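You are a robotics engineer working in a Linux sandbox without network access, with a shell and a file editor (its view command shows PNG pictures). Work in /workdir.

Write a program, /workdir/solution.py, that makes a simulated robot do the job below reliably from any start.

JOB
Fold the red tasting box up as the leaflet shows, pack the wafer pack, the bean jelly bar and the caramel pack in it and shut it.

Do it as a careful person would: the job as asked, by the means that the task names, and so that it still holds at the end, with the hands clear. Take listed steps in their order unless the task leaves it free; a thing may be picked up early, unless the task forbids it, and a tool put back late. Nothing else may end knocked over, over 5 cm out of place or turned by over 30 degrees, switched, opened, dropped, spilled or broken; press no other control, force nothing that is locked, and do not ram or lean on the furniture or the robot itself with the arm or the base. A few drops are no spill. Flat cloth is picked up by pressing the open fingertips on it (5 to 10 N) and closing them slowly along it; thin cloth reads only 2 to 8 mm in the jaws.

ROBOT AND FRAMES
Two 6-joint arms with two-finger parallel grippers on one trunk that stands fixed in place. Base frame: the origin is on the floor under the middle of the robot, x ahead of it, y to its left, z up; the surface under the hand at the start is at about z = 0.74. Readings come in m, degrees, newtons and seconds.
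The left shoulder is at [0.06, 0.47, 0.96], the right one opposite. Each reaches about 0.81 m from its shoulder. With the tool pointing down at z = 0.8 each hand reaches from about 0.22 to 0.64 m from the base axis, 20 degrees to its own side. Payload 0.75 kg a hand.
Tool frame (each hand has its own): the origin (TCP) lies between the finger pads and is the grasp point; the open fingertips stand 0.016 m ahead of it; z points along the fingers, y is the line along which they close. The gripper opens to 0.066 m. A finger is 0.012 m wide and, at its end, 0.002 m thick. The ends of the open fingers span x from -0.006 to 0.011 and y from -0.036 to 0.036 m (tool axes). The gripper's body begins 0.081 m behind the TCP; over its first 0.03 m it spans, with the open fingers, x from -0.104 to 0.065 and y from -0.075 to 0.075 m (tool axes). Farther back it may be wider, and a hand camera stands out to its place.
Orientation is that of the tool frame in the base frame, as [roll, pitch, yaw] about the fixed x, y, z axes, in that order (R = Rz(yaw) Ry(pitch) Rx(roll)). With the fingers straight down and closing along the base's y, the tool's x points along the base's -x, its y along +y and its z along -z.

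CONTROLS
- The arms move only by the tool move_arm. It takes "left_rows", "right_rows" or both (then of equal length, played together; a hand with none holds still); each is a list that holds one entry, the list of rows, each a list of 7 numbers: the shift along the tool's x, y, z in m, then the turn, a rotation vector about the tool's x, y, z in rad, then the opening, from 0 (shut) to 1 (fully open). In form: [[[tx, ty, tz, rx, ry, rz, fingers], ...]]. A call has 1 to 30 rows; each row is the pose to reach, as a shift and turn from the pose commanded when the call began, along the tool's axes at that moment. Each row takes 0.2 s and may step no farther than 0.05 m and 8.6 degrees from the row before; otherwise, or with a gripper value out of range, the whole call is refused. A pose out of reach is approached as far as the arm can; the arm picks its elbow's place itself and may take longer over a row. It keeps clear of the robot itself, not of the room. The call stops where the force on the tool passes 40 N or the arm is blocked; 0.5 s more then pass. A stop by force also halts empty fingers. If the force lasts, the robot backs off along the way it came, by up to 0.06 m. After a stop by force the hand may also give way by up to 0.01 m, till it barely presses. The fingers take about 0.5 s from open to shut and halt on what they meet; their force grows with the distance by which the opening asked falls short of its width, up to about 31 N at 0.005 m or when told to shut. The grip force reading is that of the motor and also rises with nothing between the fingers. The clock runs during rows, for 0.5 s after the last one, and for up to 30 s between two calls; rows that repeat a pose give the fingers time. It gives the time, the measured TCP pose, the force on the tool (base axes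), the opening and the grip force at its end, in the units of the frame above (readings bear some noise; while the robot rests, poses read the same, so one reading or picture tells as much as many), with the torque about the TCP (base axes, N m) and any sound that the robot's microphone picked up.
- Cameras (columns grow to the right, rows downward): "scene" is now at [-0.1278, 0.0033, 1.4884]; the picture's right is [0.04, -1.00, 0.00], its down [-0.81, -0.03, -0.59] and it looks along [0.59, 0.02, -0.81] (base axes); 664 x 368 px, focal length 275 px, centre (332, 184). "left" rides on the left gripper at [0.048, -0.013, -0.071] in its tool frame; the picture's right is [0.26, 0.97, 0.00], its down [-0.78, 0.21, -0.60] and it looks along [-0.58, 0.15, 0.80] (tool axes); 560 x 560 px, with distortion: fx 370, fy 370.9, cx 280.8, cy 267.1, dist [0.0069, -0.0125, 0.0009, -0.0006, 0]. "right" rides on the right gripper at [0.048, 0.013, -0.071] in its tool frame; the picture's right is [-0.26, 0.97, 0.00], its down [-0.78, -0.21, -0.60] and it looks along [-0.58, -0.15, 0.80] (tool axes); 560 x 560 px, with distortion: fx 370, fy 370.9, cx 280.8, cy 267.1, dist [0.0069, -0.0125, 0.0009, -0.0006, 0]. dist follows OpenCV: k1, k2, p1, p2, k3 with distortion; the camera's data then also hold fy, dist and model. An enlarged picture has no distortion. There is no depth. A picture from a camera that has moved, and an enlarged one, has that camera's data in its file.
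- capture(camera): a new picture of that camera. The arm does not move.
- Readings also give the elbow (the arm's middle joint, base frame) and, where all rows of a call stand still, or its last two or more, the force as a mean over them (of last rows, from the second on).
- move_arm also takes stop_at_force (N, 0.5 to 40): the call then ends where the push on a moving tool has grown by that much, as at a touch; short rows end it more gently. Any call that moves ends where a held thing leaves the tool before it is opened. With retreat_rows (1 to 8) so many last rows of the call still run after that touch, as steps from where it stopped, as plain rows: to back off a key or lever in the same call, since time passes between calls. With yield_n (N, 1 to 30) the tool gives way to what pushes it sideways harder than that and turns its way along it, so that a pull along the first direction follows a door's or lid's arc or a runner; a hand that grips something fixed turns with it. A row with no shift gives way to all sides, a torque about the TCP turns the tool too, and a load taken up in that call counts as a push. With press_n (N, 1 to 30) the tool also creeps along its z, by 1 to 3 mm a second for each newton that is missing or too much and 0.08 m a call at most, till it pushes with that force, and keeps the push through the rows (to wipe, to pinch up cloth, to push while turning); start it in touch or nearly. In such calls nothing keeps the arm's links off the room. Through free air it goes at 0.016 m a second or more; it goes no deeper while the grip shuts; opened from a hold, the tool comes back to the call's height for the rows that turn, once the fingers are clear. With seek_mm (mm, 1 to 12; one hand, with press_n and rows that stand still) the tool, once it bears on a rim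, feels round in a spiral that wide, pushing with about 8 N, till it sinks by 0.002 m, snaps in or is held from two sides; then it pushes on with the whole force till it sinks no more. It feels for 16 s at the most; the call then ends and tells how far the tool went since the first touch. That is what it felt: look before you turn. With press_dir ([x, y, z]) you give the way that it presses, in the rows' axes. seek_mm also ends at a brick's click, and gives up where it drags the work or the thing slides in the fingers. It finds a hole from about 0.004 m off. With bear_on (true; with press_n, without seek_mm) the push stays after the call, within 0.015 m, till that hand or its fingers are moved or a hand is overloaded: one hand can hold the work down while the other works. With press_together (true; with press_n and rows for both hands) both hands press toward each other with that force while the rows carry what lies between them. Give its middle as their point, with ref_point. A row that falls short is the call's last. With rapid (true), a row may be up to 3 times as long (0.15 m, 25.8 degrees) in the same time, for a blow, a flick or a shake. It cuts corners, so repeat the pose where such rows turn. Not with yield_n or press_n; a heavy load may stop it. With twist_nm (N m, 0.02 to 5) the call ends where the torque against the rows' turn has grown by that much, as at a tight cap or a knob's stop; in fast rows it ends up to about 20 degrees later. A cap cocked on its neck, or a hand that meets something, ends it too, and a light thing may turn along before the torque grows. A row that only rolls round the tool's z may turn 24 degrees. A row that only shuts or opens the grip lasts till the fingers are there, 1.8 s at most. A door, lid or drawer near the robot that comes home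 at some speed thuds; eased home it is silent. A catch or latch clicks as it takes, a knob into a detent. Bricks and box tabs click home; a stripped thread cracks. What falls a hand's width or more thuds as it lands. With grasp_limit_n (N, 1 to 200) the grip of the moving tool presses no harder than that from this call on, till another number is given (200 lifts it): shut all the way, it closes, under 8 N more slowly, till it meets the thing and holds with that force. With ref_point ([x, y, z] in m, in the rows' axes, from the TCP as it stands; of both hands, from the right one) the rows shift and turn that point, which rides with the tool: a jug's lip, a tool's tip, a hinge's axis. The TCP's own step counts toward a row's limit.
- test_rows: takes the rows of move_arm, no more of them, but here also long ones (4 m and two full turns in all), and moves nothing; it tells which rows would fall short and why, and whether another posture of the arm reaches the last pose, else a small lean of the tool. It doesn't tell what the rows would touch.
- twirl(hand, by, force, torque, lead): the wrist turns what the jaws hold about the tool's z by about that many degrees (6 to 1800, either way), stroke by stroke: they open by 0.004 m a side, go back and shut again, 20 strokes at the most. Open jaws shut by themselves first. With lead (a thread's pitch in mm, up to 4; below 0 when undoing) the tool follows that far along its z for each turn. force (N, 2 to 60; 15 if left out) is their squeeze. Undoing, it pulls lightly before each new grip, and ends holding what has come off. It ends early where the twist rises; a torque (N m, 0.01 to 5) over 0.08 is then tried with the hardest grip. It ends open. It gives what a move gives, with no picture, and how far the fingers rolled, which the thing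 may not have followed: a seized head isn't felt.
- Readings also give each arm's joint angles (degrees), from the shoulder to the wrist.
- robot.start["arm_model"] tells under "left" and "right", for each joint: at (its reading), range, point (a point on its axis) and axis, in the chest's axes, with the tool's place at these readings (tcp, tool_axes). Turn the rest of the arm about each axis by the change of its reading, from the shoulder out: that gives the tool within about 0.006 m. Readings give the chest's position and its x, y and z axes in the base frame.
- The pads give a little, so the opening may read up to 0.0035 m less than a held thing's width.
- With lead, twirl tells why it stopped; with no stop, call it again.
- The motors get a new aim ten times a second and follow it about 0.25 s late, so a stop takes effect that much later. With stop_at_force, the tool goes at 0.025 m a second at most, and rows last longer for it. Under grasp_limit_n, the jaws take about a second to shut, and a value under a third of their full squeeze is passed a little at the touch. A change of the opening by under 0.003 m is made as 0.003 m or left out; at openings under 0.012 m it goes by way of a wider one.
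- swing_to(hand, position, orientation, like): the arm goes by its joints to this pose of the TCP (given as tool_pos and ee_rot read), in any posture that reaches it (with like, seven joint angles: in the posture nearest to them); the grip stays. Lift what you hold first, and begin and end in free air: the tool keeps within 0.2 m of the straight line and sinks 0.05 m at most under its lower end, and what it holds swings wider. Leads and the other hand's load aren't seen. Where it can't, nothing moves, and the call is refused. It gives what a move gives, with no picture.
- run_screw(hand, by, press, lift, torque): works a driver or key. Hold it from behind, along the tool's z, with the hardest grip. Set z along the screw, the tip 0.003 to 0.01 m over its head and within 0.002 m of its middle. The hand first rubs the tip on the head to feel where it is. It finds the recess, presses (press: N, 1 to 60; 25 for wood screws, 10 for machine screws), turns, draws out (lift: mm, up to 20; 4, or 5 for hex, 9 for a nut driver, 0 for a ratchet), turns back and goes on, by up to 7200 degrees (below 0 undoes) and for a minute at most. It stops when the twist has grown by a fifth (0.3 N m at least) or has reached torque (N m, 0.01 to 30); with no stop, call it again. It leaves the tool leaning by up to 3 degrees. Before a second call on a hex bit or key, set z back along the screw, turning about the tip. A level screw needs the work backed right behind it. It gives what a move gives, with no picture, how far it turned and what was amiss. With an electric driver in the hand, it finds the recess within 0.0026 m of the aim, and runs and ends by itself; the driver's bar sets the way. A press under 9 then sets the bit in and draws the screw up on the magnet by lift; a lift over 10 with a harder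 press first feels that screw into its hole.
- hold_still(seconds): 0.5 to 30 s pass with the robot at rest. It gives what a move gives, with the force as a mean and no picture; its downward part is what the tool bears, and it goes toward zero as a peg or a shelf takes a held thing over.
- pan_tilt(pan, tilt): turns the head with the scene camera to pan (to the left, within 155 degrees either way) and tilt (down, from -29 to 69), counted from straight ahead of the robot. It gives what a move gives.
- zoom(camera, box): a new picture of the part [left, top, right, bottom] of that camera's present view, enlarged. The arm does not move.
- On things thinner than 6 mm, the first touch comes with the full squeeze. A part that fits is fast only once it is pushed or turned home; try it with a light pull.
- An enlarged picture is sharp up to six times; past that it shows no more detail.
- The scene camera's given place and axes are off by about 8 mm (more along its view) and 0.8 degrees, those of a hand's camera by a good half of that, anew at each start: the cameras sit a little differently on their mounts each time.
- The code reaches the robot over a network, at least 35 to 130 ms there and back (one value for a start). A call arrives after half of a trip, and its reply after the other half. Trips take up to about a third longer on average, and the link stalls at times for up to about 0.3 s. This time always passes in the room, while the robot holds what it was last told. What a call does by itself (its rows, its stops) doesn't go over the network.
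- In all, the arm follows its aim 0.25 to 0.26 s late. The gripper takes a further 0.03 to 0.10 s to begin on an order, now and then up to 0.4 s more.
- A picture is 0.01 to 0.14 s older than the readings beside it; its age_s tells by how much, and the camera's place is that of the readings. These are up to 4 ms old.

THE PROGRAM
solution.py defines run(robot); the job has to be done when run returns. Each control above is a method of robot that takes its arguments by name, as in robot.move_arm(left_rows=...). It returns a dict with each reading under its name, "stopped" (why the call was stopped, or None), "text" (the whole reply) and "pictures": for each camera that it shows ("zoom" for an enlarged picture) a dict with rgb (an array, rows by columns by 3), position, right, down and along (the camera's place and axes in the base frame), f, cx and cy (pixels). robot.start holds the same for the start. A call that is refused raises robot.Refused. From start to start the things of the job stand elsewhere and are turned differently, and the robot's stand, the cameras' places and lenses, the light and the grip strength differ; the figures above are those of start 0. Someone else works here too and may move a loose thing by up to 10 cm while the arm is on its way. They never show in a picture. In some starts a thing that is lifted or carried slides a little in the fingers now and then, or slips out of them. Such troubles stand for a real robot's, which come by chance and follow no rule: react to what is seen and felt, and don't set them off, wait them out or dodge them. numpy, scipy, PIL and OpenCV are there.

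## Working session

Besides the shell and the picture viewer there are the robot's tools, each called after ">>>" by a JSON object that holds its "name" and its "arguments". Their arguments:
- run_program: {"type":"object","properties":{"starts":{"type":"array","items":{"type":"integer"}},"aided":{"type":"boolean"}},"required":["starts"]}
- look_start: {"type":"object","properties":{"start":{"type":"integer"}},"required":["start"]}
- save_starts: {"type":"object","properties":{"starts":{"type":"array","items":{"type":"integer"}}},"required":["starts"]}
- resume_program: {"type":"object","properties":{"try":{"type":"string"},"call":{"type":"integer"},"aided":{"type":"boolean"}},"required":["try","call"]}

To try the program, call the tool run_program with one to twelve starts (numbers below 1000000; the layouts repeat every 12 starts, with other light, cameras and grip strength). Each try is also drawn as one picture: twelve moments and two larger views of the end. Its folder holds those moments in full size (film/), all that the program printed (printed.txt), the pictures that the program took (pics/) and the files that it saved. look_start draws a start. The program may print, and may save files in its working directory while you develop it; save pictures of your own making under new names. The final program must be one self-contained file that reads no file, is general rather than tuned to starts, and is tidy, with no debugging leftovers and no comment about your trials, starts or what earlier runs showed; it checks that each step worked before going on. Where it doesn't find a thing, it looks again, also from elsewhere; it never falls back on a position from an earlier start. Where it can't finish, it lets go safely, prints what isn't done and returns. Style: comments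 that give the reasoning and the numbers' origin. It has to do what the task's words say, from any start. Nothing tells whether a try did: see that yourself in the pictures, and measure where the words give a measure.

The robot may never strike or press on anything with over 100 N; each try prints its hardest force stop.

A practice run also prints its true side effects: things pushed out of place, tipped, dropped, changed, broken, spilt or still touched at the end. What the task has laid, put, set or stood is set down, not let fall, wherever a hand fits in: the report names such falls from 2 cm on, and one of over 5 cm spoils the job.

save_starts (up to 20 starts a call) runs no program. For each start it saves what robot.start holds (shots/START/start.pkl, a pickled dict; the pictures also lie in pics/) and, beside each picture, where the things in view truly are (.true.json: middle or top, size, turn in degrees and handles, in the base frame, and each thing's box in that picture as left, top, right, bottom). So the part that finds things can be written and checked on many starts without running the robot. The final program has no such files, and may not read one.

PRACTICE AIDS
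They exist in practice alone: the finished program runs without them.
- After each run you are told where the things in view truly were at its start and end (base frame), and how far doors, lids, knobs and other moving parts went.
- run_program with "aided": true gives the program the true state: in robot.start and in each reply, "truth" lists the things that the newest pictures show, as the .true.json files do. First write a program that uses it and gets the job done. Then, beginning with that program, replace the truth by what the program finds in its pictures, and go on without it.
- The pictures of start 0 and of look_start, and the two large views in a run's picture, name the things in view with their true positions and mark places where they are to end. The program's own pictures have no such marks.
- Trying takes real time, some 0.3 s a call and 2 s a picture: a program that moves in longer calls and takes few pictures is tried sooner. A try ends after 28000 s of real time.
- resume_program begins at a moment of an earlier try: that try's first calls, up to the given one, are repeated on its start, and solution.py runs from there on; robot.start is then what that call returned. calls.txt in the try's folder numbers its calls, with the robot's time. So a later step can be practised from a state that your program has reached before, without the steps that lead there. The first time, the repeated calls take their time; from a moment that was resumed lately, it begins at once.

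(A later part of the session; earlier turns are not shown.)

```bash
cd /workdir && cat dev/base.py dev/kin.py dev/model.py dev/hull.py dev/rig.py dry.py; cat dev/c5.py
```

```text
import numpy as np, json, pickle
import cv2
from scipy.spatial.transform import Rotation as Rot
np.set_printoptions(precision=4, suppress=True, linewidth=200)
HANDS=('left','right'); DRY=False
def unit(v):
    v=np.asarray(v,float); return v/np.linalg.norm(v)
def frame(z,y):
    z=unit(z); y=np.asarray(y,float); y=unit(y-z*(y@z))
    return np.column_stack([np.cross(y,z),y,z])
def rotv(v): return cv2.Rodrigues(np.asarray(v,float))[0]
def logr(R): return Rot.from_matrix(R).as_rotvec()
DOWN=frame([0,0,-1],[0,1,0])
# ---- arm kinematics (canonical joints: left arm's 1st, 4th, 6th negated) ----
SH={'left':np.array([0.06,0.47,0.96]),'right':np.array([0.06,-0.47,0.96])}
SIGN={'left':np.array([-1,1,1,-1,1,-1.]),'right':np.ones(6)}
QLO=np.radians([-175,-104,2,-175,-105,-175]); QHI=np.radians([175,70,178,175,126,175])
L_UP,OFF_UP,L_FORE,L_TOOL=0.30594,np.radians(11.31),0.300,0.1997
R_TOOL=np.array([[0,0,1.],[0,1,0],[-1,0,0]])
def rx(a): c,s=np.cos(a),np.sin(a); return np.array([[1,0,0],[0,c,-s],[0,s,c]])
def ry(a): c,s=np.cos(a),np.sin(a); return np.array([[c,0,s],[0,1,0],[-s,0,c]])
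def rz(a): c,s=np.cos(a),np.sin(a); return np.array([[c,-s,0],[s,c,0],[0,0,1]])
def chain(h,q):
    A=rz(q[0]); el=SH[h]+A@ry(q[1]+OFF_UP)@np.array([0,0,L_UP])
    B=A@ry(q[1]+q[2]-np.pi/2); wr=el+L_FORE*B[:,0]
    C=B@rx(q[3]); D=C@ry(q[4]); E=D@rx(q[5])
    return wr+L_TOOL*E[:,0],E@R_TOOL,np.array([SH[h],SH[h],el,wr,wr,wr]),np.array([[0,0,1.],A[:,1],A[:,1],B[:,0],C[:,1],D[:,0]])
def fk(h,q): return chain(h,q)[:2]
def ik(h,p,R,near=None):
    w=p-L_TOOL*R[:,2]-SH[h]; q1=np.arctan2(w[1],w[0]); r=np.hypot(w[0],w[1]); d=np.linalg.norm(w)
    c=(L_UP**2+d*d-L_FORE**2)/(2*L_UP*d)
    if abs(c)>1: return None
    up=np.arctan2(r,w[2])-np.arccos(c)
    pitch=np.arctan2(L_UP*np.cos(up)-w[2],r-L_UP*np.sin(up))
    q2=up-OFF_UP; q3=pitch-q2+np.pi/2
    M=(rz(q1)@ry(pitch)).T@R@R_TOOL.T
    q5=np.arccos(np.clip(M[0,0],-1,1)); q4=np.arctan2(M[1,0],-M[2,0]); q6=np.arctan2(M[0,1],M[0,2])
    q=np.array([q1,q2,q3,q4,q5,q6])
    if near is not None:
        alt=np.array([q1,q2,q3,q4-np.pi*np.sign(q4),-q5,q6-np.pi*np.sign(q6)])
        if np.abs(alt-near).sum()<np.abs(q-near).sum(): q=alt
    return q
def joints(r,h):
    return np.radians(np.delete(np.array(r[h+'_joint angles'],float),2))*SIGN[h]
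def like(h,q): return [float(x) for x in np.insert(np.degrees(q*SIGN[h]),2,0)]
# ---- box model (mm in the flat blank's frame) ----
T2=0.0015
def _mirror(half): return half+[(-u,v) for u,v in half[::-1]]
def _flip(poly): return [(-u,v) for u,v in poly[::-1]]
_SIDE=[(91.5,-78.2),(140.8,-78.2),(140.8,78.2),(91.5,78.2)]
_BEAR=[(95,78.2),(138.8,78.2),(138.8,113.3),(129,133.3),(95,133.3)]
_FEAR=[(95,-78.2),(95,-137.8),(129,-137.8),(138.8,-118.5),(138.8,-78.2)]
_WING=[(87.1,136.7),(94.6,138),(103.5,143.3),(111.6,152.7),(120.5,166.7),(128,181),(128,260.3),(87.1,276.3)]
# name: parent, hinge point, hinge axis, outline (counter-clockwise from above)
PANELS={
 'floor':(None,None,None,_mirror([(91.5,-81.5),(91.5,81.5)])),
 'far':('floor',(91.5,0),(0,-1,0),_SIDE),
 'near':('floor',(-91.5,0),(0,1,0),_flip(_SIDE)),
 'far_b':('far',(0,78.2),(1,0,0),_BEAR),
 'near_b':('near',(0,78.2),(1,0,0),_flip(_BEAR)),
 'far_f':('far',(0,-78.2),(-1,0,0),_FEAR),
 'near_f':('near',(0,-78.2),(-1,0,0),_flip(_FEAR)),
 'front':('floor',(0,-81.5),(-1,0,0),_mirror([(93,-130.6),(93,-81.5)])),
 'rim':('front',(0,-130.6),(-1,0,0),_mirror([(89.3,-137.5),(89.3,-130.6)])),
 'inner':('rim',(0,-137.5),(-1,0,0),_mirror([(32.5,-183.8),(34.5,-186.6),(66.5,-186.6),(68.5,-183.8),(86.5,-183.8),(89,-137.5)])),
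 'back':('floor',(0,81.5),(1,0,0),_mirror([(92,81.5),(92,130.6)])),
 'lid':('back',(0,130.6),(1,0,0),_mirror([(87.4,130.6),(87.4,283.6)])),
 'far_w':('lid',(87.1,0),(0,-1,0),_WING),
 'near_w':('lid',(-87.1,0),(0,1,0),_flip(_WING)),
 'flap':('lid',(0,283.6),(1,0,0),_mirror([(82.3,283.6),(70.6,324)])),
}
HINGES=[n for n in PANELS if n!='floor']
def panel_frames(R0,p0,ang):
    out={'floor':(R0,p0)}
    for n in HINGES:
        par,pt,ax,_=PANELS[n]; R,p=out[par]
        H=rotv(np.array(ax,float)*np.radians(ang.get(n,0.0))); c=np.array([pt[0],pt[1],0])/1000
        out[n]=(R@H,p+R@(c-H@c))
    return out
class Cam:
    def __init__(s,pic):
        s.p=np.array(pic['position'],float); M=np.array([pic['right'],pic['down'],pic['along']],float).T
        u,_,vt=np.linalg.svd(M); s.R=u@vt
        s.fx=pic['f']; s.fy=pic.get('fy',pic['f']); s.cx=pic['cx']; s.cy=pic['cy']; s.dist=pic.get('dist'); s.rgb=pic.get('rgb')
    def project(s,P,R=None,p=None):
        Q=(np.asarray(P)-(s.p if p is None else p))@(s.R if R is None else R)
        z=np.maximum(Q[...,2],1e-3); x=Q[...,0]/z; y=Q[...,1]/z
        if s.dist is not None:
            k1,k2,p1,p2,k3=s.dist; r2=np.minimum(x*x+y*y,2.0); k=1+r2*(k1+r2*(k2+r2*k3))
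            x,y=x*k+2*p1*x*y+p2*(r2+2*x*x),y*k+p1*(r2+2*y*y)+2*p2*x*y
        return np.stack([s.cx+s.fx*x-0.5,s.cy+s.fy*y-0.5],-1)
from scipy.spatial import ConvexHull
def _block(x0,x1,y0,y1,z0,z1): return [(x,y,z) for x in(x0,x1) for y in(y0,y1) for z in(z0,z1)]
def _solid(corners,pitch=6.0):
    V=np.array(corners,float); H=ConvexHull(V); P=[V]
    for i,j in {tuple(sorted((t[k],t[k-1]))) for t in H.simplices for k in range(3)}:
        P.append(np.linspace(V[i],V[j],2+int(np.linalg.norm(V[i]-V[j])/pitch))[1:-1])
    return np.unique(H.equations.round(6),axis=0)/[1,1,1,1000],np.vstack(P)/1000
BODY={'rail':_solid(_block(-22,22,-76,76,-103,-72),10),'wrist':_solid(_block(-40,30,-35,35,-215,-85),14),
      'housing':_solid(_block(-118,-40,-27,27,-145,-95),12),'camera':_solid(_block(22,63,-27,27,-92,-69),10)}
FINGER=_solid(_block(-6,6,0,2.5,16,16)+_block(-22,22,5,27,-35,-35)+_block(-29,29,7,28,-72,-55))
def hand_parts(p,R,w):
    out={n:(R,p,*b) for n,b in BODY.items()}
    out['f+']=(R,p+R[:,1]*w/2,*FINGER); out['f-']=(R*[1,-1,1],p-R[:,1]*w/2,*FINGER)
    return out
def gap_to(part,P):
    R,p,E,_=part; return (((P-p)@R)@E[:,:3].T+E[:,3]).max(1).min()
def points_of(part): R,p,_,P=part; return P@R.T+p
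def hands_gap(A,B):
    PA=np.vstack([points_of(x) for x in A.values()]); PB=np.vstack([points_of(x) for x in B.values()])
    return min(min(gap_to(x,PB) for x in A.values()),min(gap_to(x,PA) for x in B.values()))
def room_gap(A):
    P=np.vstack([points_of(x) for n,x in A.items() if n[0]!='f'])
    return (P[:,2]-0.743).min(),np.maximum(P[:,0]-0.18,P[:,2]-0.846).min()
def _sheet(poly,pitch=5.0):
    V=np.array(poly,float); P=[np.linspace(a,b,2+int(np.linalg.norm(a-b)/2.5)) for a,b in zip(V,np.roll(V,1,0))]
    G=np.mgrid[V[:,0].min():V[:,0].max():pitch,V[:,1].min():V[:,1].max():pitch].reshape(2,-1).T
    P.append(G[[cv2.pointPolygonTest(V.astype(np.float32),(float(x),float(y)),False)>0 for x,y in G]])
    P=np.vstack(P); return np.column_stack([P,np.zeros(len(P))])/1000
SHEETS={n:_sheet(x[3]) for n,x in PANELS.items()}
def card_gaps(A,frames,names=None):
    out={}
    for n in names or frames:
        R,p=frames[n]; P=SHEETS[n]@R.T+p
        for k,x in A.items(): out[k,n]=gap_to(x,P)-T2
    return out
FRICTION=np.radians([0.2,0.68,0.44,0.12,0.12,0.18])
STIFF=np.array([60,265,227,15,37,10.])
TIP=0.016; GAP=0.066
def sag(h,q):
    p,R,pts,ax=chain(h,q); G=np.array([0,0,-1.]); hand=0.55*R[:,2]-0.12*R[:,0]
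    out=np.zeros(6)
    out[1]=2.55*ax[1]@np.cross(pts[3]-pts[1],G)+0.15*ax[1]@np.cross(hand,G)
    out[2]=1.5*ax[2]@np.cross(pts[3]-pts[2],G)+0.15*ax[2]@np.cross(hand,G)
    out[3]=1.1*ax[3]@np.cross(hand,G); out[4]=0.9*ax[4]@np.cross(hand,G); out[5]=0.1*ax[5]@np.cross(R[:,0],G)
    return np.radians(out)
class Arm:
    def __init__(s,h):
        s.h=h; s.cal=np.zeros(18); s.grip=1.0; s.fric=np.zeros(6); s.trim=np.zeros(6); s.force=np.zeros(3); s.push=np.zeros(6); s.at=0.0; s.width=None
    def true(s,q,cal=None):
        c=s.cal if cal is None else cal
        p,R=fk(s.h,q+np.radians(c[:6])); B=rotv(np.radians(c[9:12]))
        return SH[s.h]+B@(p-SH[s.h])+c[6:9]/1000,B@R
    def solve(s,p,R,near):
        B=rotv(np.radians(s.cal[9:12])); dq=np.radians(s.cal[:6])
        q=ik(s.h,SH[s.h]+B.T@(p-s.cal[6:9]/1000-SH[s.h]),B.T@R,None if near is None else near+dq)
        if q is None or np.any(q-dq<QLO) or np.any(q-dq>QHI): raise ValueError(f'{s.h} cannot reach {p} {None if q is None else np.degrees(q)}')
        return q-dq
    def plan(s,poses):
        best=None
        for flip in (1,-1):
            try:
                q=s.solve(*poses[0][:2],None)
                if flip<0: q=s.solve(*poses[0][:2],np.array([*q[:3],q[3]-np.pi*np.sign(q[3]),-q[4],q[5]-np.pi*np.sign(q[5])]))
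                Q=[q]
                for (p0,R0,*_),(p,R,*_) in zip(poses,poses[1:]):
                    w=logr(R0.T@R); n=1+int(np.linalg.norm(w)/0.15+np.linalg.norm(p-p0)/0.05)
                    for j in range(1,n+1): Q.append(s.solve(p0+(p-p0)*j/n,R0@rotv(w*j/n),Q[-1]))
            except ValueError: continue
            Q=np.array(Q); room=np.degrees(np.minimum(Q-QLO,QHI-Q).min(0))
            cost=np.sum(np.maximum(0,np.array([10,10,15,30,15,30])-room)**2)/10+np.maximum(0,25-np.degrees(np.abs(Q[:,4]).min()))**2/10+np.degrees(np.abs(Q[:,[3,5]]).max(0)).sum()/50
            if best is None or cost<best[0]: best=(cost,Q[0])
        return best
class Rig:
    def __init__(s,robot):
        s.robot=robot; s.r=robot.start; s.arm={h:Arm(h) for h in HANDS}; s.n=0; s.log=[]; s.last=robot.start
        for h,a in s.arm.items():
            a.q=s.q(h); a.cmd=s.read(h); a.goal=a.true(a.q)
    def call(s,name,**k):
        r=getattr(s.robot,name)(**k); s.n+=1
        if 'left_tool_pos' in r: s.r=r
        if r.get('stopped'): print('STOPPED',s.n,r['stopped'])
        for kk in r:
            if 'sound' in kk or 'hear' in kk or 'reach' in kk: print('NOTE',s.n,kk,r[kk])
        s.log.append((s.n,name,{h:(a.cmd,a.q.copy()) for h,a in s.arm.items()},{a:b for a,b in r.items() if a!='pictures'}))
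        s.last=r
        if any('reach' in kk for kk in r): s.save(); raise ValueError('out of reach')
        return r
    def read(s,h):
        return np.array(s.r[h+'_tool_pos']),Rot.from_euler('xyz',s.r[h+'_ee_rot'],degrees=True).as_matrix()
    def q(s,h): return joints(s.r,h)
    def pose(s,h):
        q=s.q(h); p,R=s.arm[h].true(q)
        return p+s.read(h)[0]-fk(h,q)[0],R
    def swing(s,h,p,R,near=None):
        a=s.arm[h]; q=a.solve(np.array(p,float),R,near)
        a.fric=FRICTION*np.clip((q-s.q(h))/FRICTION,-1,1); a.q=q; a.goal=(np.array(p,float),R); a.trim[:]=0
        qc=q-sag(h,q)+a.fric; a.cmd=fk(h,qc)
        return s.call('swing_to',hand=h,position=a.cmd[0].tolist(),orientation=Rot.from_matrix(a.cmd[1]).as_euler('xyz',degrees=True).tolist(),like=like(h,qc))
    def move(s,paths,step=0.025,turn=6.0,**k):
        hs=list(paths); seq={h:[] for h in hs}
        for i in range(len(paths[hs[0]])):
            n=1
            for h in hs:
                p,R,g=paths[h][i][:3]; a=s.arm[h]
                n=max(n,int(np.ceil(np.linalg.norm(p-a.goal[0])/step-1e-6)),int(np.ceil(np.degrees(np.linalg.norm(logr(a.goal[1].T@R)))/turn-1e-6)))
            for h in hs:
                a=s.arm[h]; p,R,g=paths[h][i][:3]; F0=a.force; F=np.array(paths[h][i][3],float) if len(paths[h][i])>3 else F0; p0,R0=a.goal; g0=a.grip; w=logr(R0.T@R)
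                if g is None: g=g0
                for j in range(1,n+1):
                    q=a.solve(p0+(p-p0)*j/n,R0@rotv(w*j/n),a.q)
                    a.fric=np.clip(a.fric+4*(q-a.q),-FRICTION,FRICTION); a.q=q
                    pp,RR,pts,ax=chain(h,q); push=np.cross(ax,pp+TIP*RR[:,2]+a.at*GAP/2*(a.width or g0+(g-g0)*j/n)*RR[:,1]-pts)@(F0+(F-F0)*j/n)/STIFF
                    a.fric=np.clip(a.fric+2*(push-a.push),-FRICTION,FRICTION); a.push=push
                    seq[h].append((*fk(h,q-sag(h,q)+a.fric+a.trim+push),g0+(g-g0)*j/n))
                a.goal=(np.array(p,float),R); a.grip=g; a.force=F
        fine={h:[(*s.arm[h].cmd,seq[h][0][2])] for h in hs}
        for row in zip(*seq.values()):
            steps=[(fine[h][-1],x,logr(fine[h][-1][1].T@x[1])) for h,x in zip(hs,row)]
            n=1+int(max(max(np.linalg.norm(b[0]-a[0])/0.048,np.degrees(np.linalg.norm(w))/8.4) for a,b,w in steps))
            for h,(a,b,w) in zip(hs,steps): fine[h]+=[(a[0]+(b[0]-a[0])*j/n,a[1]@rotv(w*j/n),a[2]+(b[2]-a[2])*j/n) for j in range(1,n+1)]
        seq={h:x[1:] for h,x in fine.items()}
        for i in range(0,len(seq[hs[0]]),30):
            rows={}
            for h in hs:
                p0,R0=s.arm[h].cmd; part=seq[h][i:i+30]
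                rows[h+'_rows']=[[[*map(float,R0.T@(p-p0)),*map(float,logr(R0.T@R)),float(np.clip(g,0,1))] for p,R,g in part]]
                s.arm[h].cmd=part[-1][:2]
            r=s.call('move_arm',**rows,**k)
            if r['stopped']:
                for h in hs:
                    a=s.arm[h]; a.cmd=s.read(h); a.q=s.q(h); a.goal=s.pose(h); a.force=np.zeros(3); a.push=np.zeros(6); a.fric=np.zeros(6)
                break
        return r
    def go(s,h,p,R=None,g=None,F=None,**k):
        return s.move({h:[(np.array(p,float),s.arm[h].goal[1] if R is None else R,g,s.arm[h].force if F is None else F)]},**k)
    def settle(s,h,gain=1.0):
        a=s.arm[h]; p,R=s.read(h); a.trim=np.clip(a.trim+gain*(a.q-ik(h,p,R,a.q)),-0.03,0.03)
    def show(s,h,tag=''):
        p,R=s.pose(h); pc,Rc=s.arm[h].goal
        print(s.n,tag,h[0],'e',*np.round((p-pc)*1000,1),'r',*np.round(np.degrees(logr(Rc.T@R))).astype(int),'F',*np.round(s.r[h+'_contact_force']).astype(int),'w',round(s.r[h+'_grip_width']*1000,1),s.r[h+'_gripper_force'],s.truth())
    def truth(s):
        out=''
        for t in s.last.get('truth',[]):
            if t['name']=='red tasting box': out=f"B{t['centre'][0]*1000:.0f},{t['centre'][1]*1000:.0f},{t['centre'][2]*1000-741:.0f},{t['yaw']:.0f},t{t['tilt']}"+out
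            if 'now' in t and abs(t['now'])>1.5: out+=f" {t['name'][16:].replace('left','N').replace('right','F')}={t['now']:.0f}"
        return out
    def zoom_at(s,cam,P,half):
        d=np.asarray(P)-cam['position']; z=d@cam['along']
        x=cam['cx']+cam['f']*(d@cam['right'])/z; y=cam['cy']+cam['f']*(d@cam['down'])/z
        w=half*cam['f']/z; hh=w*368/664
        return s.call('zoom',camera='scene',box=[float(x-w),float(y-hh),float(x+w),float(y+hh)])['pictures']['zoom']
    def save(s): pickle.dump(s.log,open('log.pkl','wb'))
# dry run of solution.py against a kinematic mock: python3 dry.py START [RUN CALL]
import sys,pickle,json,glob,copy,numpy as np,runpy,os
S=runpy.run_path('solution.py')
from scipy.spatial.transform import Rotation as Rot
class Mock:
    class Refused(Exception): pass
    def __init__(s,start,run=None,call=None):
        s.start=pickle.load(open(f'shots/{start}/start.pkl','rb'))
        s.start['truth']=json.load(open(f'shots/{start}/pics/000_scene.true.json'))['things']
        if run:
            for e in pickle.load(open(glob.glob(f'runs/{run}_*')[0]+'/log.pkl','rb')):
                if e[0]<=int(call): s.start.update(e[3])
        s.r=dict(s.start); s.q={h:S['joints'](s.r,h) for h in S['HANDS']}; s.cmd={h:S['fk'](h,s.q[h]) for h in s.q}; s.m={h:[] for h in s.q}
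    def put(s,h,p,R,near,g=None):
        q=S['ik'](h,p,R,near); assert q is not None,(h,p)
        if np.abs(q-near).max()>0.5: print('JUMP',h,np.degrees(near).round(),np.degrees(q).round())
        s.cmd[h]=(p,R); s.q[h]=q; s.m[h].append(np.degrees(q)); qq=q+S['sag'](h,q); p,R=S['fk'](h,qq)
        s.r[h+'_tool_pos']=list(p); s.r[h+'_ee_rot']=list(Rot.from_matrix(R).as_euler('xyz',degrees=True)); s.r[h+'_joint angles']=S['like'](h,qq)
        if g is not None: s.r[h+'_grip_width']=g*0.066
    bad={}
    def out(s): s.r['stopped']=None; return dict(s.r)
    def swing_to(s,hand,position,orientation,like):
        s.put(hand,np.array(position),Rot.from_euler('xyz',orientation,degrees=True).as_matrix(),np.radians(np.delete(like,2))*S['SIGN'][hand]); return s.out()
    def move_arm(s,**k):
        for h in s.q:
            if h+'_rows' in k:
                p0,R0=s.cmd[h]; last=np.zeros(3); lr=np.eye(3); assert len(k[h+'_rows'][0])<=30
                for r in k[h+'_rows'][0]:
                    r=np.array(r); M=S['rotv'](r[3:6]); f=3 if k.get('rapid') else 1
                    assert np.linalg.norm(r[:3]-last)<=0.05*f,'step'; assert np.degrees(np.linalg.norm(S['logr'](lr.T@M)))<=8.6*f,'turn'
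                    last,lr=r[:3],M; s.put(h,p0+R0@r[:3],R0@M,s.q[h],r[6])
        return s.out()
    def __getattr__(s,n):
        def f(**k):
            o=s.out(); o['pictures']=dict(s.start['pictures'],zoom=s.start['pictures']['scene']); return o
        return f
m=Mock(*sys.argv[1:]); S['run'].__globals__['DRY']=True
_move=S['Rig'].move
def move(g,paths,**k):
    last={h:(*g.arm[h].goal,g.arm[h].grip) for h in S['HANDS']}
    for i in range(len(next(iter(paths.values())))):
        new={h:paths[h][i][:3] if h in paths else last[h] for h in last}
        for f in (0.5,1):
            A={}
            for h in last:
                (p0,R0,g0),(p,R,g1)=last[h],new[h]; w=g.arm[h].width or (g0 if g1 is None else g0+(g1-g0)*f)
                A[h]=S['hand_parts'](p0+(p-p0)*f,R0@S['rotv'](S['logr'](R0.T@R)*f),w*0.066)
            v={'hands':S['hands_gap'](*A.values())}
            for h in paths: v['table '+h],v['plate '+h]=S['room_gap'](A[h])
            for kk,x in v.items():
                if x<0.008: key=(g.n+1,kk); m.bad[key]=min(m.bad.get(key,99),round(x*1000))
        last={h:(x[0],x[1],last[h][2] if x[2] is None else x[2]) for h,x in new.items()}
    return _move(g,paths,**k)
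S['Rig'].move=move
os.chdir('/tmp')
import io,contextlib
buf=io.StringIO()
try:
    with contextlib.redirect_stdout(buf): S['run'](m)
finally:
    print('\n'.join(l for l in buf.getvalue().splitlines() if 'JUMP' in l or 'PLAN' in l)[:1500])
    print('tight',m.bad)
    for h in m.m:
        if m.m[h]: print(h,'min',np.min(m.m[h],0).round(),'max',np.max(m.m[h],0).round())
print('dry ok')
CAL={'left':[-0.72, 0.24, -0.3, 1.45, 0.29, -1.12, 1.64, 0.32, 0.23, -0.03, -0.1, -0.02, 2.59, 3.42, -2.89, 0.25, -0.11, -0.08],
'right':[-0.19, 0.7, -0.29, 1.3, -1.72, 0.39, -6.89, -2.85, -1.16, 0.37, -0.69, -0.01, -0.59, -0.75, -2.34, 0.17, -0.34, 0.02]}
```

>>> {"name": "resume_program", "arguments": {"try": "026_start5", "call": 47, "aided": true}}

```text
start 5: the program ran to its end; ended at 103 s after 24 calls; force stops 0; side effects: none; picture: runs/033_start5/film.png
truly, at the start (base frame, m): red tasting box middle [0.399, 0.015, 0.741], turned -6.0 degrees; wafer pack middle [0.604, -0.246, 0.75], turned 32.0 degrees; red tasting box inside top [0.399, 0.017, 0.743], turned -6.0 degrees; bean jelly bar middle [0.367, -0.227, 0.75], turned -24.0 degrees; caramel pack middle [0.348, 0.454, 0.749], turned -6.0 degrees; red tasting box inner wall middle [0.383, -0.146, 0.741], turned to 0.0 degrees (shut 90.0, open 0.0); red tasting box wall top middle [0.385, -0.118, 0.741], turned to -0.0 degrees (shut 90.0, open 0.0); red tasting box front wall middle [0.388, -0.091, 0.741], turned to -0.0 degrees (shut 90.0, open 0.0); red tasting box left front ear middle [0.273, -0.08, 0.741], turned to -0.0 degrees (shut 90.0, open 0.0); red tasting box right front ear middle [0.504, -0.104, 0.741], turned to -0.0 degrees (shut 90.0, open 0.0); red tasting box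 left back ear middle [0.295, 0.132, 0.741], turned to 0.0 degrees (shut 90.0, open 0.0); red tasting box back wall middle [0.41, 0.121, 0.741], turned to -0.0 degrees (shut 90.0, open 0.0); red tasting box left lid wing middle [0.316, 0.235, 0.741], turned to 0.0 degrees (shut 90.0, open 0.0); red tasting box lid middle [0.421, 0.221, 0.741], turned to 0.0 degrees (shut 90.0, open 0.0); red tasting box left side middle [0.284, 0.027, 0.741], turned to 0.0 degrees (shut 90.0, open 0.0); red tasting box right side middle [0.515, 0.003, 0.741], turned to 0.0 degrees (shut 90.0, open 0.0)
truly, at the end (base frame, m): red tasting box middle [0.401, 0.025, 0.742], turned 3.0 degrees; wafer pack middle [0.604, -0.246, 0.75], turned 32.0 degrees; red tasting box inside top [0.401, 0.027, 0.743], turned 3.0 degrees; bean jelly bar middle [0.367, -0.227, 0.75], turned -24.0 degrees; caramel pack middle [0.348, 0.454, 0.749], turned -6.0 degrees; short divider middle [0.307, -0.47, 0.762], turned -90.0 degrees; short divider middle [0.343, -0.47, 0.762], turned -90.0 degrees; short divider middle [0.379, -0.47, 0.762], turned -90.0 degrees; short divider stand middle [0.343, -0.47, 0.748], turned -90.0 degrees; red tasting box lid flap middle [0.387, 0.328, 0.742], turned to 0.1 degrees (shut 90.0, open 0.0); clear cover middle [0.52, -0.47, 0.775], turned -90.0 degrees; red tasting box left lid wing middle [0.286, 0.23, 0.742], turned to 0.1 degrees (shut 90.0, open 0.0); red tasting box lid middle [0.392, 0.232, 0.741], turned to 0.0 degrees (shut 90.0, open 0.0); long divider middle [0.317, -0.76, 0.762], turned -90.0 degrees; long divider middle [0.353, -0.76, 0.762], turned -90.0 degrees; red tasting box right lid wing middle [0.497, 0.24, 0.742], turned to 0.1 degrees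 (shut 90.0, open 0.0)
truly, parts that move: red tasting box inner wall turns from 90 (shut) to 0 (open) degrees: 0 at the start, 0 to 0 on the way, 0 at the end; red tasting box wall top turns from 90 (shut) to 0 (open) degrees: -0 at the start, -0 to -0 on the way, -0 at the end; red tasting box front wall turns from 90 (shut) to 0 (open) degrees: -0 at the start, -0 to 0.1 on the way, 0.1 at the end; red tasting box left front ear turns from 90 (shut) to 0 (open) degrees: -0 at the start, -3.7 to -0 on the way, -3.7 at the end; red tasting box right front ear turns from 90 (shut) to 0 (open) degrees: -0 at the start, -0 to 0.2 on the way, 0.2 at the end; red tasting box left back ear turns from 90 (shut) to 0 (open) degrees: 0 at the start, -3.7 to 0 on the way, -3.7 at the end; red tasting box back wall turns from 90 (shut) to 0 (open) degrees: -0 at the start, -0 to 0.1 on the way, -0 at the end; red tasting box left lid wing turns from 90 (shut) to 0 (open) degrees: 0 at the start, 0 to 0.1 on the way, 0.1 at the end
6 SEE 408,19,-1.5 
PLAN gap 29 19
PLAN gap 29 26
PLAN left 15.5 (60, 30) z [ 0.2 -0.5 -0.8] x [ 0.2  0.9 -0.5]
PLAN right 3.9 (-20, -25, 10) z [ 0.   0.2 -1. ] x [0.  1.  0.2]
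12 lift r-0.9 ov-2.6 f 6.8 e -4 4 -2 406,20,-0.3 far=16 near=72 near_b=-4 near_f=-4
13 down r10.1 ov-2.0 f 0.0 e 0 0 0 406,20,-0.3 near=72 near_b=-4 near_f=-4
14 touch r-0.6 ov-1.8 f 4.2 e -4 -2 3 406,21,-0.3 near=72 near_b=-4 near_f=-4
15 [50] r0.9 ov-1.7 f 4.7 e 4 7 -5 401,24,2.4 far=19 near=72 near_b=-4 near_f=-4
16 [100] r-53.4 ov-27.2 f 0.0 e -15 -8 -9 401,25,2.7 far=13 near=72 near_b=-4 near_f=-4
17 [146] r-72.3 ov-15.8 f 0.1 e -7 1 -10 401,25,2.7 far=13 near=72 near_b=-4 near_f=-4
18 off r-2.1 ov-49.4 f 0.1 e 1 -2 -3 401,25,2.7 far=13 near=72 near_b=-4 near_f=-4
24 SEE 401,25,2.6 far=13 near=72 near_b=-4 near_f=-4
```

```bash
cd /workdir && tail -3 runs/033_start5/calls.txt | cut -c1-200 && python3 dry.py 5 033 24
```

```text
69 100.2 s move_arm
70 102.8 s swing_to
71 102.9 s zoom
PLAN gap 24 15
PLAN left 9.2 (45, 20) z [ 0.3 -0.3 -0.9] x [ 0.1  0.9 -0.3]
PLAN right 5.9 (-20, -25, 30) z [-0.   0.5 -0.9] x [-0.   0.9  0.5]
PLAN gap 19 2
PLAN left 0.6 0 z [ 0. -0. -1.] x [-0.  1. -0.]
PLAN right 0.9 (0, -40, 0) z [-0.  0. -1.] x [ 0. -1. -0.]
PLAN gap 21 6
PLAN left 0.9 0 z [ 0. -0. -1.] x [-1. -0.  0.]
PLAN right 4.8 (0, -40, 20) z [-0.   0.3 -0.9] x [-0.   0.9  0.3]
PLAN gap 19 2
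PLAN right 0.7 0 z [ 0.  0. -1.] x [ 0. -1.  0.]
PLAN left 0.8 (0, 40, 0) z [ 0. -0. -1.] x [-0.  1. -0.]
PLAN gap 18 11
PLAN right 5.0 12 z [ 0.1  0.2 -1. ] x [-1.  -0.  -0.1]
PLAN left 4.9 (0, 40, 20) z [ 0.  -0.3 -0.9] x [ 0.  -0.9  0.3]
tight {}
left min [ -61.  -23.   43.  -27.   30. -126.] max [  1.  61. 127.  -1.  79.  63.]
right min [  6. -21.  41.  -2.  37. -41.] max [ 63.  61. 125.  37.  83. 126.]
dry ok
```

>>> {"name": "resume_program", "arguments": {"try": "033_start5", "call": 71, "aided": true}}

```text
start 5: the program ran to its end; ended at 226 s after 84 calls; force stops 0; side effects: none; picture: runs/034_start5/film.png
truly, at the start (base frame, m): red tasting box middle [0.399, 0.015, 0.741], turned -6.0 degrees; wafer pack middle [0.604, -0.246, 0.75], turned 32.0 degrees; red tasting box inside top [0.399, 0.017, 0.743], turned -6.0 degrees; bean jelly bar middle [0.367, -0.227, 0.75], turned -24.0 degrees; caramel pack middle [0.348, 0.454, 0.749], turned -6.0 degrees; red tasting box inner wall middle [0.383, -0.146, 0.741], turned to 0.0 degrees (shut 90.0, open 0.0); red tasting box wall top middle [0.385, -0.118, 0.741], turned to -0.0 degrees (shut 90.0, open 0.0); red tasting box front wall middle [0.388, -0.091, 0.741], turned to -0.0 degrees (shut 90.0, open 0.0); red tasting box left front ear middle [0.273, -0.08, 0.741], turned to -0.0 degrees (shut 90.0, open 0.0); red tasting box right front ear middle [0.504, -0.104, 0.741], turned to -0.0 degrees (shut 90.0, open 0.0); red tasting box left back ear middle [0.295, 0.132, 0.741], turned to 0.0 degrees (shut 90.0, open 0.0); red tasting box back wall middle [0.41, 0.121, 0.741], turned to -0.0 degrees (shut 90.0, open 0.0); red tasting box left lid wing middle [0.316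, 0.235, 0.741], turned to 0.0 degrees (shut 90.0, open 0.0); red tasting box lid middle [0.421, 0.221, 0.741], turned to 0.0 degrees (shut 90.0, open 0.0); red tasting box left side middle [0.284, 0.027, 0.741], turned to 0.0 degrees (shut 90.0, open 0.0); red tasting box right side middle [0.515, 0.003, 0.741], turned to 0.0 degrees (shut 90.0, open 0.0)
truly, at the end (base frame, m): red tasting box middle [0.404, 0.019, 0.741], turned 5.0 degrees; wafer pack middle [0.604, -0.246, 0.75], turned 32.0 degrees; red tasting box inside top [0.404, 0.02, 0.743], turned 5.0 degrees; bean jelly bar middle [0.367, -0.227, 0.75], turned -24.0 degrees; caramel pack middle [0.348, 0.454, 0.749], turned -6.0 degrees; short divider middle [0.307, -0.47, 0.762], turned -90.0 degrees; short divider middle [0.343, -0.47, 0.762], turned -90.0 degrees; short divider middle [0.379, -0.47, 0.762], turned -90.0 degrees; short divider stand middle [0.343, -0.47, 0.748], turned -90.0 degrees; red tasting box lid flap middle [0.379, 0.321, 0.742], turned to 0.1 degrees (shut 90.0, open 0.0); clear cover middle [0.52, -0.47, 0.775], turned -90.0 degrees; red tasting box left lid wing middle [0.281, 0.219, 0.742], turned to 0.2 degrees (shut 90.0, open 0.0); red tasting box lid middle [0.387, 0.225, 0.742], turned to -0.0 degrees (shut 90.0, open 0.0); long divider middle [0.317, -0.76, 0.762], turned -90.0 degrees; long divider middle [0.353, -0.76, 0.762], turned -90.0 degrees; red tasting box right lid wing middle [0.492, 0.237, 0.742], turned to 0.1 degrees (shut 90.0, open 0.0)
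truly, parts that move: red tasting box inner wall turns from 90 (shut) to 0 (open) degrees: 0 at the start, 0 to 0 on the way, 0 at the end; red tasting box wall top turns from 90 (shut) to 0 (open) degrees: -0 at the start, -0 to -0 on the way, -0 at the end; red tasting box front wall turns from 90 (shut) to 0 (open) degrees: -0 at the start, -0 to 1.8 on the way, 0.8 at the end; red tasting box left front ear turns from 90 (shut) to 0 (open) degrees: -0 at the start, -3.7 to 158.5 on the way, 80.4 at the end; red tasting box right front ear turns from 90 (shut) to 0 (open) degrees: -0 at the start, -0.1 to 158.6 on the way, 80.2 at the end; red tasting box left back ear turns from 90 (shut) to 0 (open) degrees: 0 at the start, -3.7 to 21.9 on the way, 7.2 at the end; red tasting box back wall turns from 90 (shut) to 0 (open) degrees: -0 at the start, -6.8 to 0.1 on the way, 0 at the end; red tasting box left lid wing turns from 90 (shut) to 0 (open) degrees: 0 at the start, 0 to 0.2 on the way, 0.2 at the end
 [-1.  -0.1  0. ]
PLAN right 4.8 (0, -40, 20) z [-0.   0.3 -0.9] x [-0.1  0.9  0.3]
30 51 l e -1.1 -3.2 0.8 r 0 0 1 F -7 8 2 w 0.0 25.2 397,27,4.7 far=67 near=90 near_b=14 near_f=-4
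31 105 l e -7.9 3.0 -1.7 r -1 1 0 F -12 18 6 w 0.0 25.6 400,21,4.8 far=67 near=110 near_b=22 near_f=-4 front=2 back=-7 lid=5
32 160 l e 4.8 15.6 2.3 r -2 1 -1 F -10 27 16 w 0.0 25.9 404,16,5.1 far=67 near=112 near_b=20 near_f=-4 front=2 back=-7 lid=5
33 off l e 0.4 -1.2 0.6 r 0 0 0 F 0 0 -6 w 0.0 25.4 405,16,5.0 far=67 near=72 near_b=7 near_f=-4
39 SEE 404,19,4.7 far=67 near=72 near_b=7 near_f=-4
PLAN gap 21 6
PLAN left 1.0 0 z [ 0. -0. -1.] x [-1.  -0.1  0. ]
PLAN right 4.8 (0, -40, 20) z [-0.   0.3 -0.9] x [-0.1  0.9  0.3]
45 53 l e -2.9 -3.4 -2.2 r 0 1 -1 F 15 -8 -5 w 0.0 25.8 404,19,4.9 far=89 near=72 far_b=32 near_b=7 near_f=-4
46 107 l e 3.3 1.6 0.9 r 1 0 0 F -10 12 2 w 0.0 25.1 404,19,4.9 far=81 near=72 far_b=95 near_b=7 near_f=-4
47 160 l e 7.9 7.8 0.3 r 0 0 -1 F -12 11 2 w 0.0 25.9 404,19,4.9 far=55 near=72 far_b=148 near_b=7 near_f=-4
48 off l e -0.3 0.7 -2.2 r 0 1 0 F 0 0 -5 w 0.0 25.9 404,19,4.9 far=54 near=72 far_b=77 near_b=7 near_f=-4
54 SEE 404,19,4.9 far=54 near=72 far_b=77 near_b=7 near_f=-4
PLAN gap 20 6
PLAN right 1.1 0 z [ 0.  0. -1.] x [-1.  -0.1 -0. ]
PLAN left 4.9 (0, 40, 20) z [ 0.  -0.3 -0.9] x [ 0.1 -0.9  0.3]
60 51 r e -2.5 3.2 0.8 r 0 0 0 F -9 -9 2 w 0.0 24.5 404,19,4.9 far=54 near=90 far_b=77 near_b=7 near_f=17
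61 105 r e -3.2 0.9 -0.1 r 0 0 0 F -7 -13 3 w 0.0 25.0 404,19,4.9 far=54 near=88 far_b=77 near_b=7 near_f=103
62 160 r e -5.8 2.1 0.6 r 0 1 0 F -5 -12 2 w 0.0 25.0 404,19,4.9 far=54 near=59 far_b=77 near_b=7 near_f=158
63 off r e 0.1 -1.4 0.9 r 1 0 0 F -1 0 -5 w 0.0 24.7 404,19,4.9 far=54 near=59 far_b=77 near_b=7 near_f=80
69 SEE 404,19,4.9 far=54 near=59 far_b=77 near_b=7 near_f=80
PLAN gap 18 15
PLAN right 9.5 24 z [ 0.2  0.3 -0.9] x [-1.  -0.1 -0.3]
PLAN left 4.9 (0, 60, 0) z [ 0. -0. -1.] x [ 0.1 -1.   0. ]
75 53 r e 1.6 3.3 -1.3 r -1 0 0 F 13 7 -5 w 0.0 24.9 404,19,4.8 far=77 near=59 far_b=77 near_b=7 far_f=30 near_f=80
76 107 r e 4.2 -1.5 1.1 r 0 0 0 F -10 -11 4 w 0.0 25.2 404,19,4.9 far=68 near=59 far_b=77 near_b=7 far_f=107 near_f=80
77 160 r e 5.3 -5.6 0.0 r 0 0 0 F -12 -13 2 w 0.0 25.0 404,19,4.9 far=51 near=59 far_b=77 near_b=7 far_f=159 near_f=80
78 off r e 0.8 0.0 -1.9 r 0 0 0 F 0 0 -6 w 0.0 25.5 404,19,4.9 far=52 near=59 far_b=77 near_b=7 far_f=80 near_f=80
84 SEE 404,18,4.7 far=52 near=59 far_b=77 near_b=7 far_f=80 near_f=80
```

```bash
cd /workdir && head -30 runs/034_start5/printed.txt; ls runs/034_start5/pics | tail -12
```

```text
6 SEE 401,25,2.6 
PLAN gap 24 15
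PLAN left 9.2 (45, 20) z [ 0.3 -0.3 -0.9] x [ 0.1  0.9 -0.3]
PLAN right 5.9 (-20, -25, 30) z [-0.   0.5 -0.9] x [-0.   0.9  0.5]
12 lift r-3.6 ov11.3 f 7.1 e -5 0 -3 398,24,3.4 far=31 near=72 near_b=-4 near_f=-4
13 down r11.0 ov11.5 f 0.2 e 1 -3 1 398,24,3.4 far=14 near=72 near_b=-4 near_f=-4
14 touch r-2.5 ov7.7 f 3.4 e -5 -6 3 398,24,3.4 far=11 near=72 near_b=-4 near_f=-4
15 [50] r-4.8 ov6.3 f 3.7 e 0 -2 -1 396,25,4.5 far=38 near=72 near_b=-4 near_f=-4
16 [100] r-13.4 ov2.8 f 2.4 e 0 -2 -1 396,26,4.8 far=89 near=72 near_b=-4 near_f=-4
17 [146] r-18.8 ov4.8 f 0.8 e 5 -1 2 396,26,4.8 far=133 near=72 near_b=-4 near_f=-4
18 off r16.8 ov4.8 f 0.1 e -1 -3 -4 396,26,4.8 far=67 near=72 near_b=-4 near_f=-4
24 SEE 397,27,4.9 far=67 near=72 near_b=-4 near_f=-4
PLAN gap 21 6
PLAN left 1.3 0 z [ 0. -0. -1.] x [-1.  -0.1  0. ]
PLAN right 4.8 (0, -40, 20) z [-0.   0.3 -0.9] x [-0.1  0.9  0.3]
30 51 l e -1.1 -3.2 0.8 r 0 0 1 F -7 8 2 w 0.0 25.2 397,27,4.7 far=67 near=90 near_b=14 near_f=-4
31 105 l e -7.9 3.0 -1.7 r -1 1 0 F -12 18 6 w 0.0 25.6 400,21,4.8 far=67 near=110 near_b=22 near_f=-4 front=2 back=-7 lid=5
32 160 l e 4.8 15.6 2.3 r -2 1 -1 F -10 27 16 w 0.0 25.9 404,16,5.1 far=67 near=112 near_b=20 near_f=-4 front=2 back=-7 lid=5
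33 off l e 0.4 -1.2 0.6 r 0 0 0 F 0 0 -6 w 0.0 25.4 405,16,5.0 far=67 near=72 near_b=7 near_f=-4
39 SEE 404,19,4.7 far=67 near=72 near_b=7 near_f=-4
PLAN gap 21 6
PLAN left 1.0 0 z [ 0. -0. -1.] x [-1.  -0.1  0. ]
PLAN right 4.8 (0, -40, 20) z [-0.   0.3 -0.9] x [-0.1  0.9  0.3]
45 53 l e -2.9 -3.4 -2.2 r 0 1 -1 F 15 -8 -5 w 0.0 25.8 404,19,4.9 far=89 near=72 far_b=32 near_b=7 near_f=-4
46 107 l e 3.3 1.6 0.9 r 1 0 0 F -10 12 2 w 0.0 25.1 404,19,4.9 far=81 near=72 far_b=95 near_b=7 near_f=-4
47 160 l e 7.9 7.8 0.3 r 0 0 -1 F -12 11 2 w 0.0 25.9 404,19,4.9 far=55 near=72 far_b=148 near_b=7 near_f=-4
48 off l e -0.3 0.7 -2.2 r 0 1 0 F 0 0 -5 w 0.0 25.9 404,19,4.9 far=54 near=72 far_b=77 near_b=7 near_f=-4
54 SEE 404,19,4.9 far=54 near=72 far_b=77 near_b=7 near_f=-4
PLAN gap 20 6
PLAN right 1.1 0 z [ 0.  0. -1.] x [-1.  -0.1 -0. ]
098_zoom.json
098_zoom.png
120_zoom.json
120_zoom.png
138_zoom.json
138_zoom.png
155_zoom.json
155_zoom.png
172_zoom.json
172_zoom.png
189_zoom.json
189_zoom.png
```

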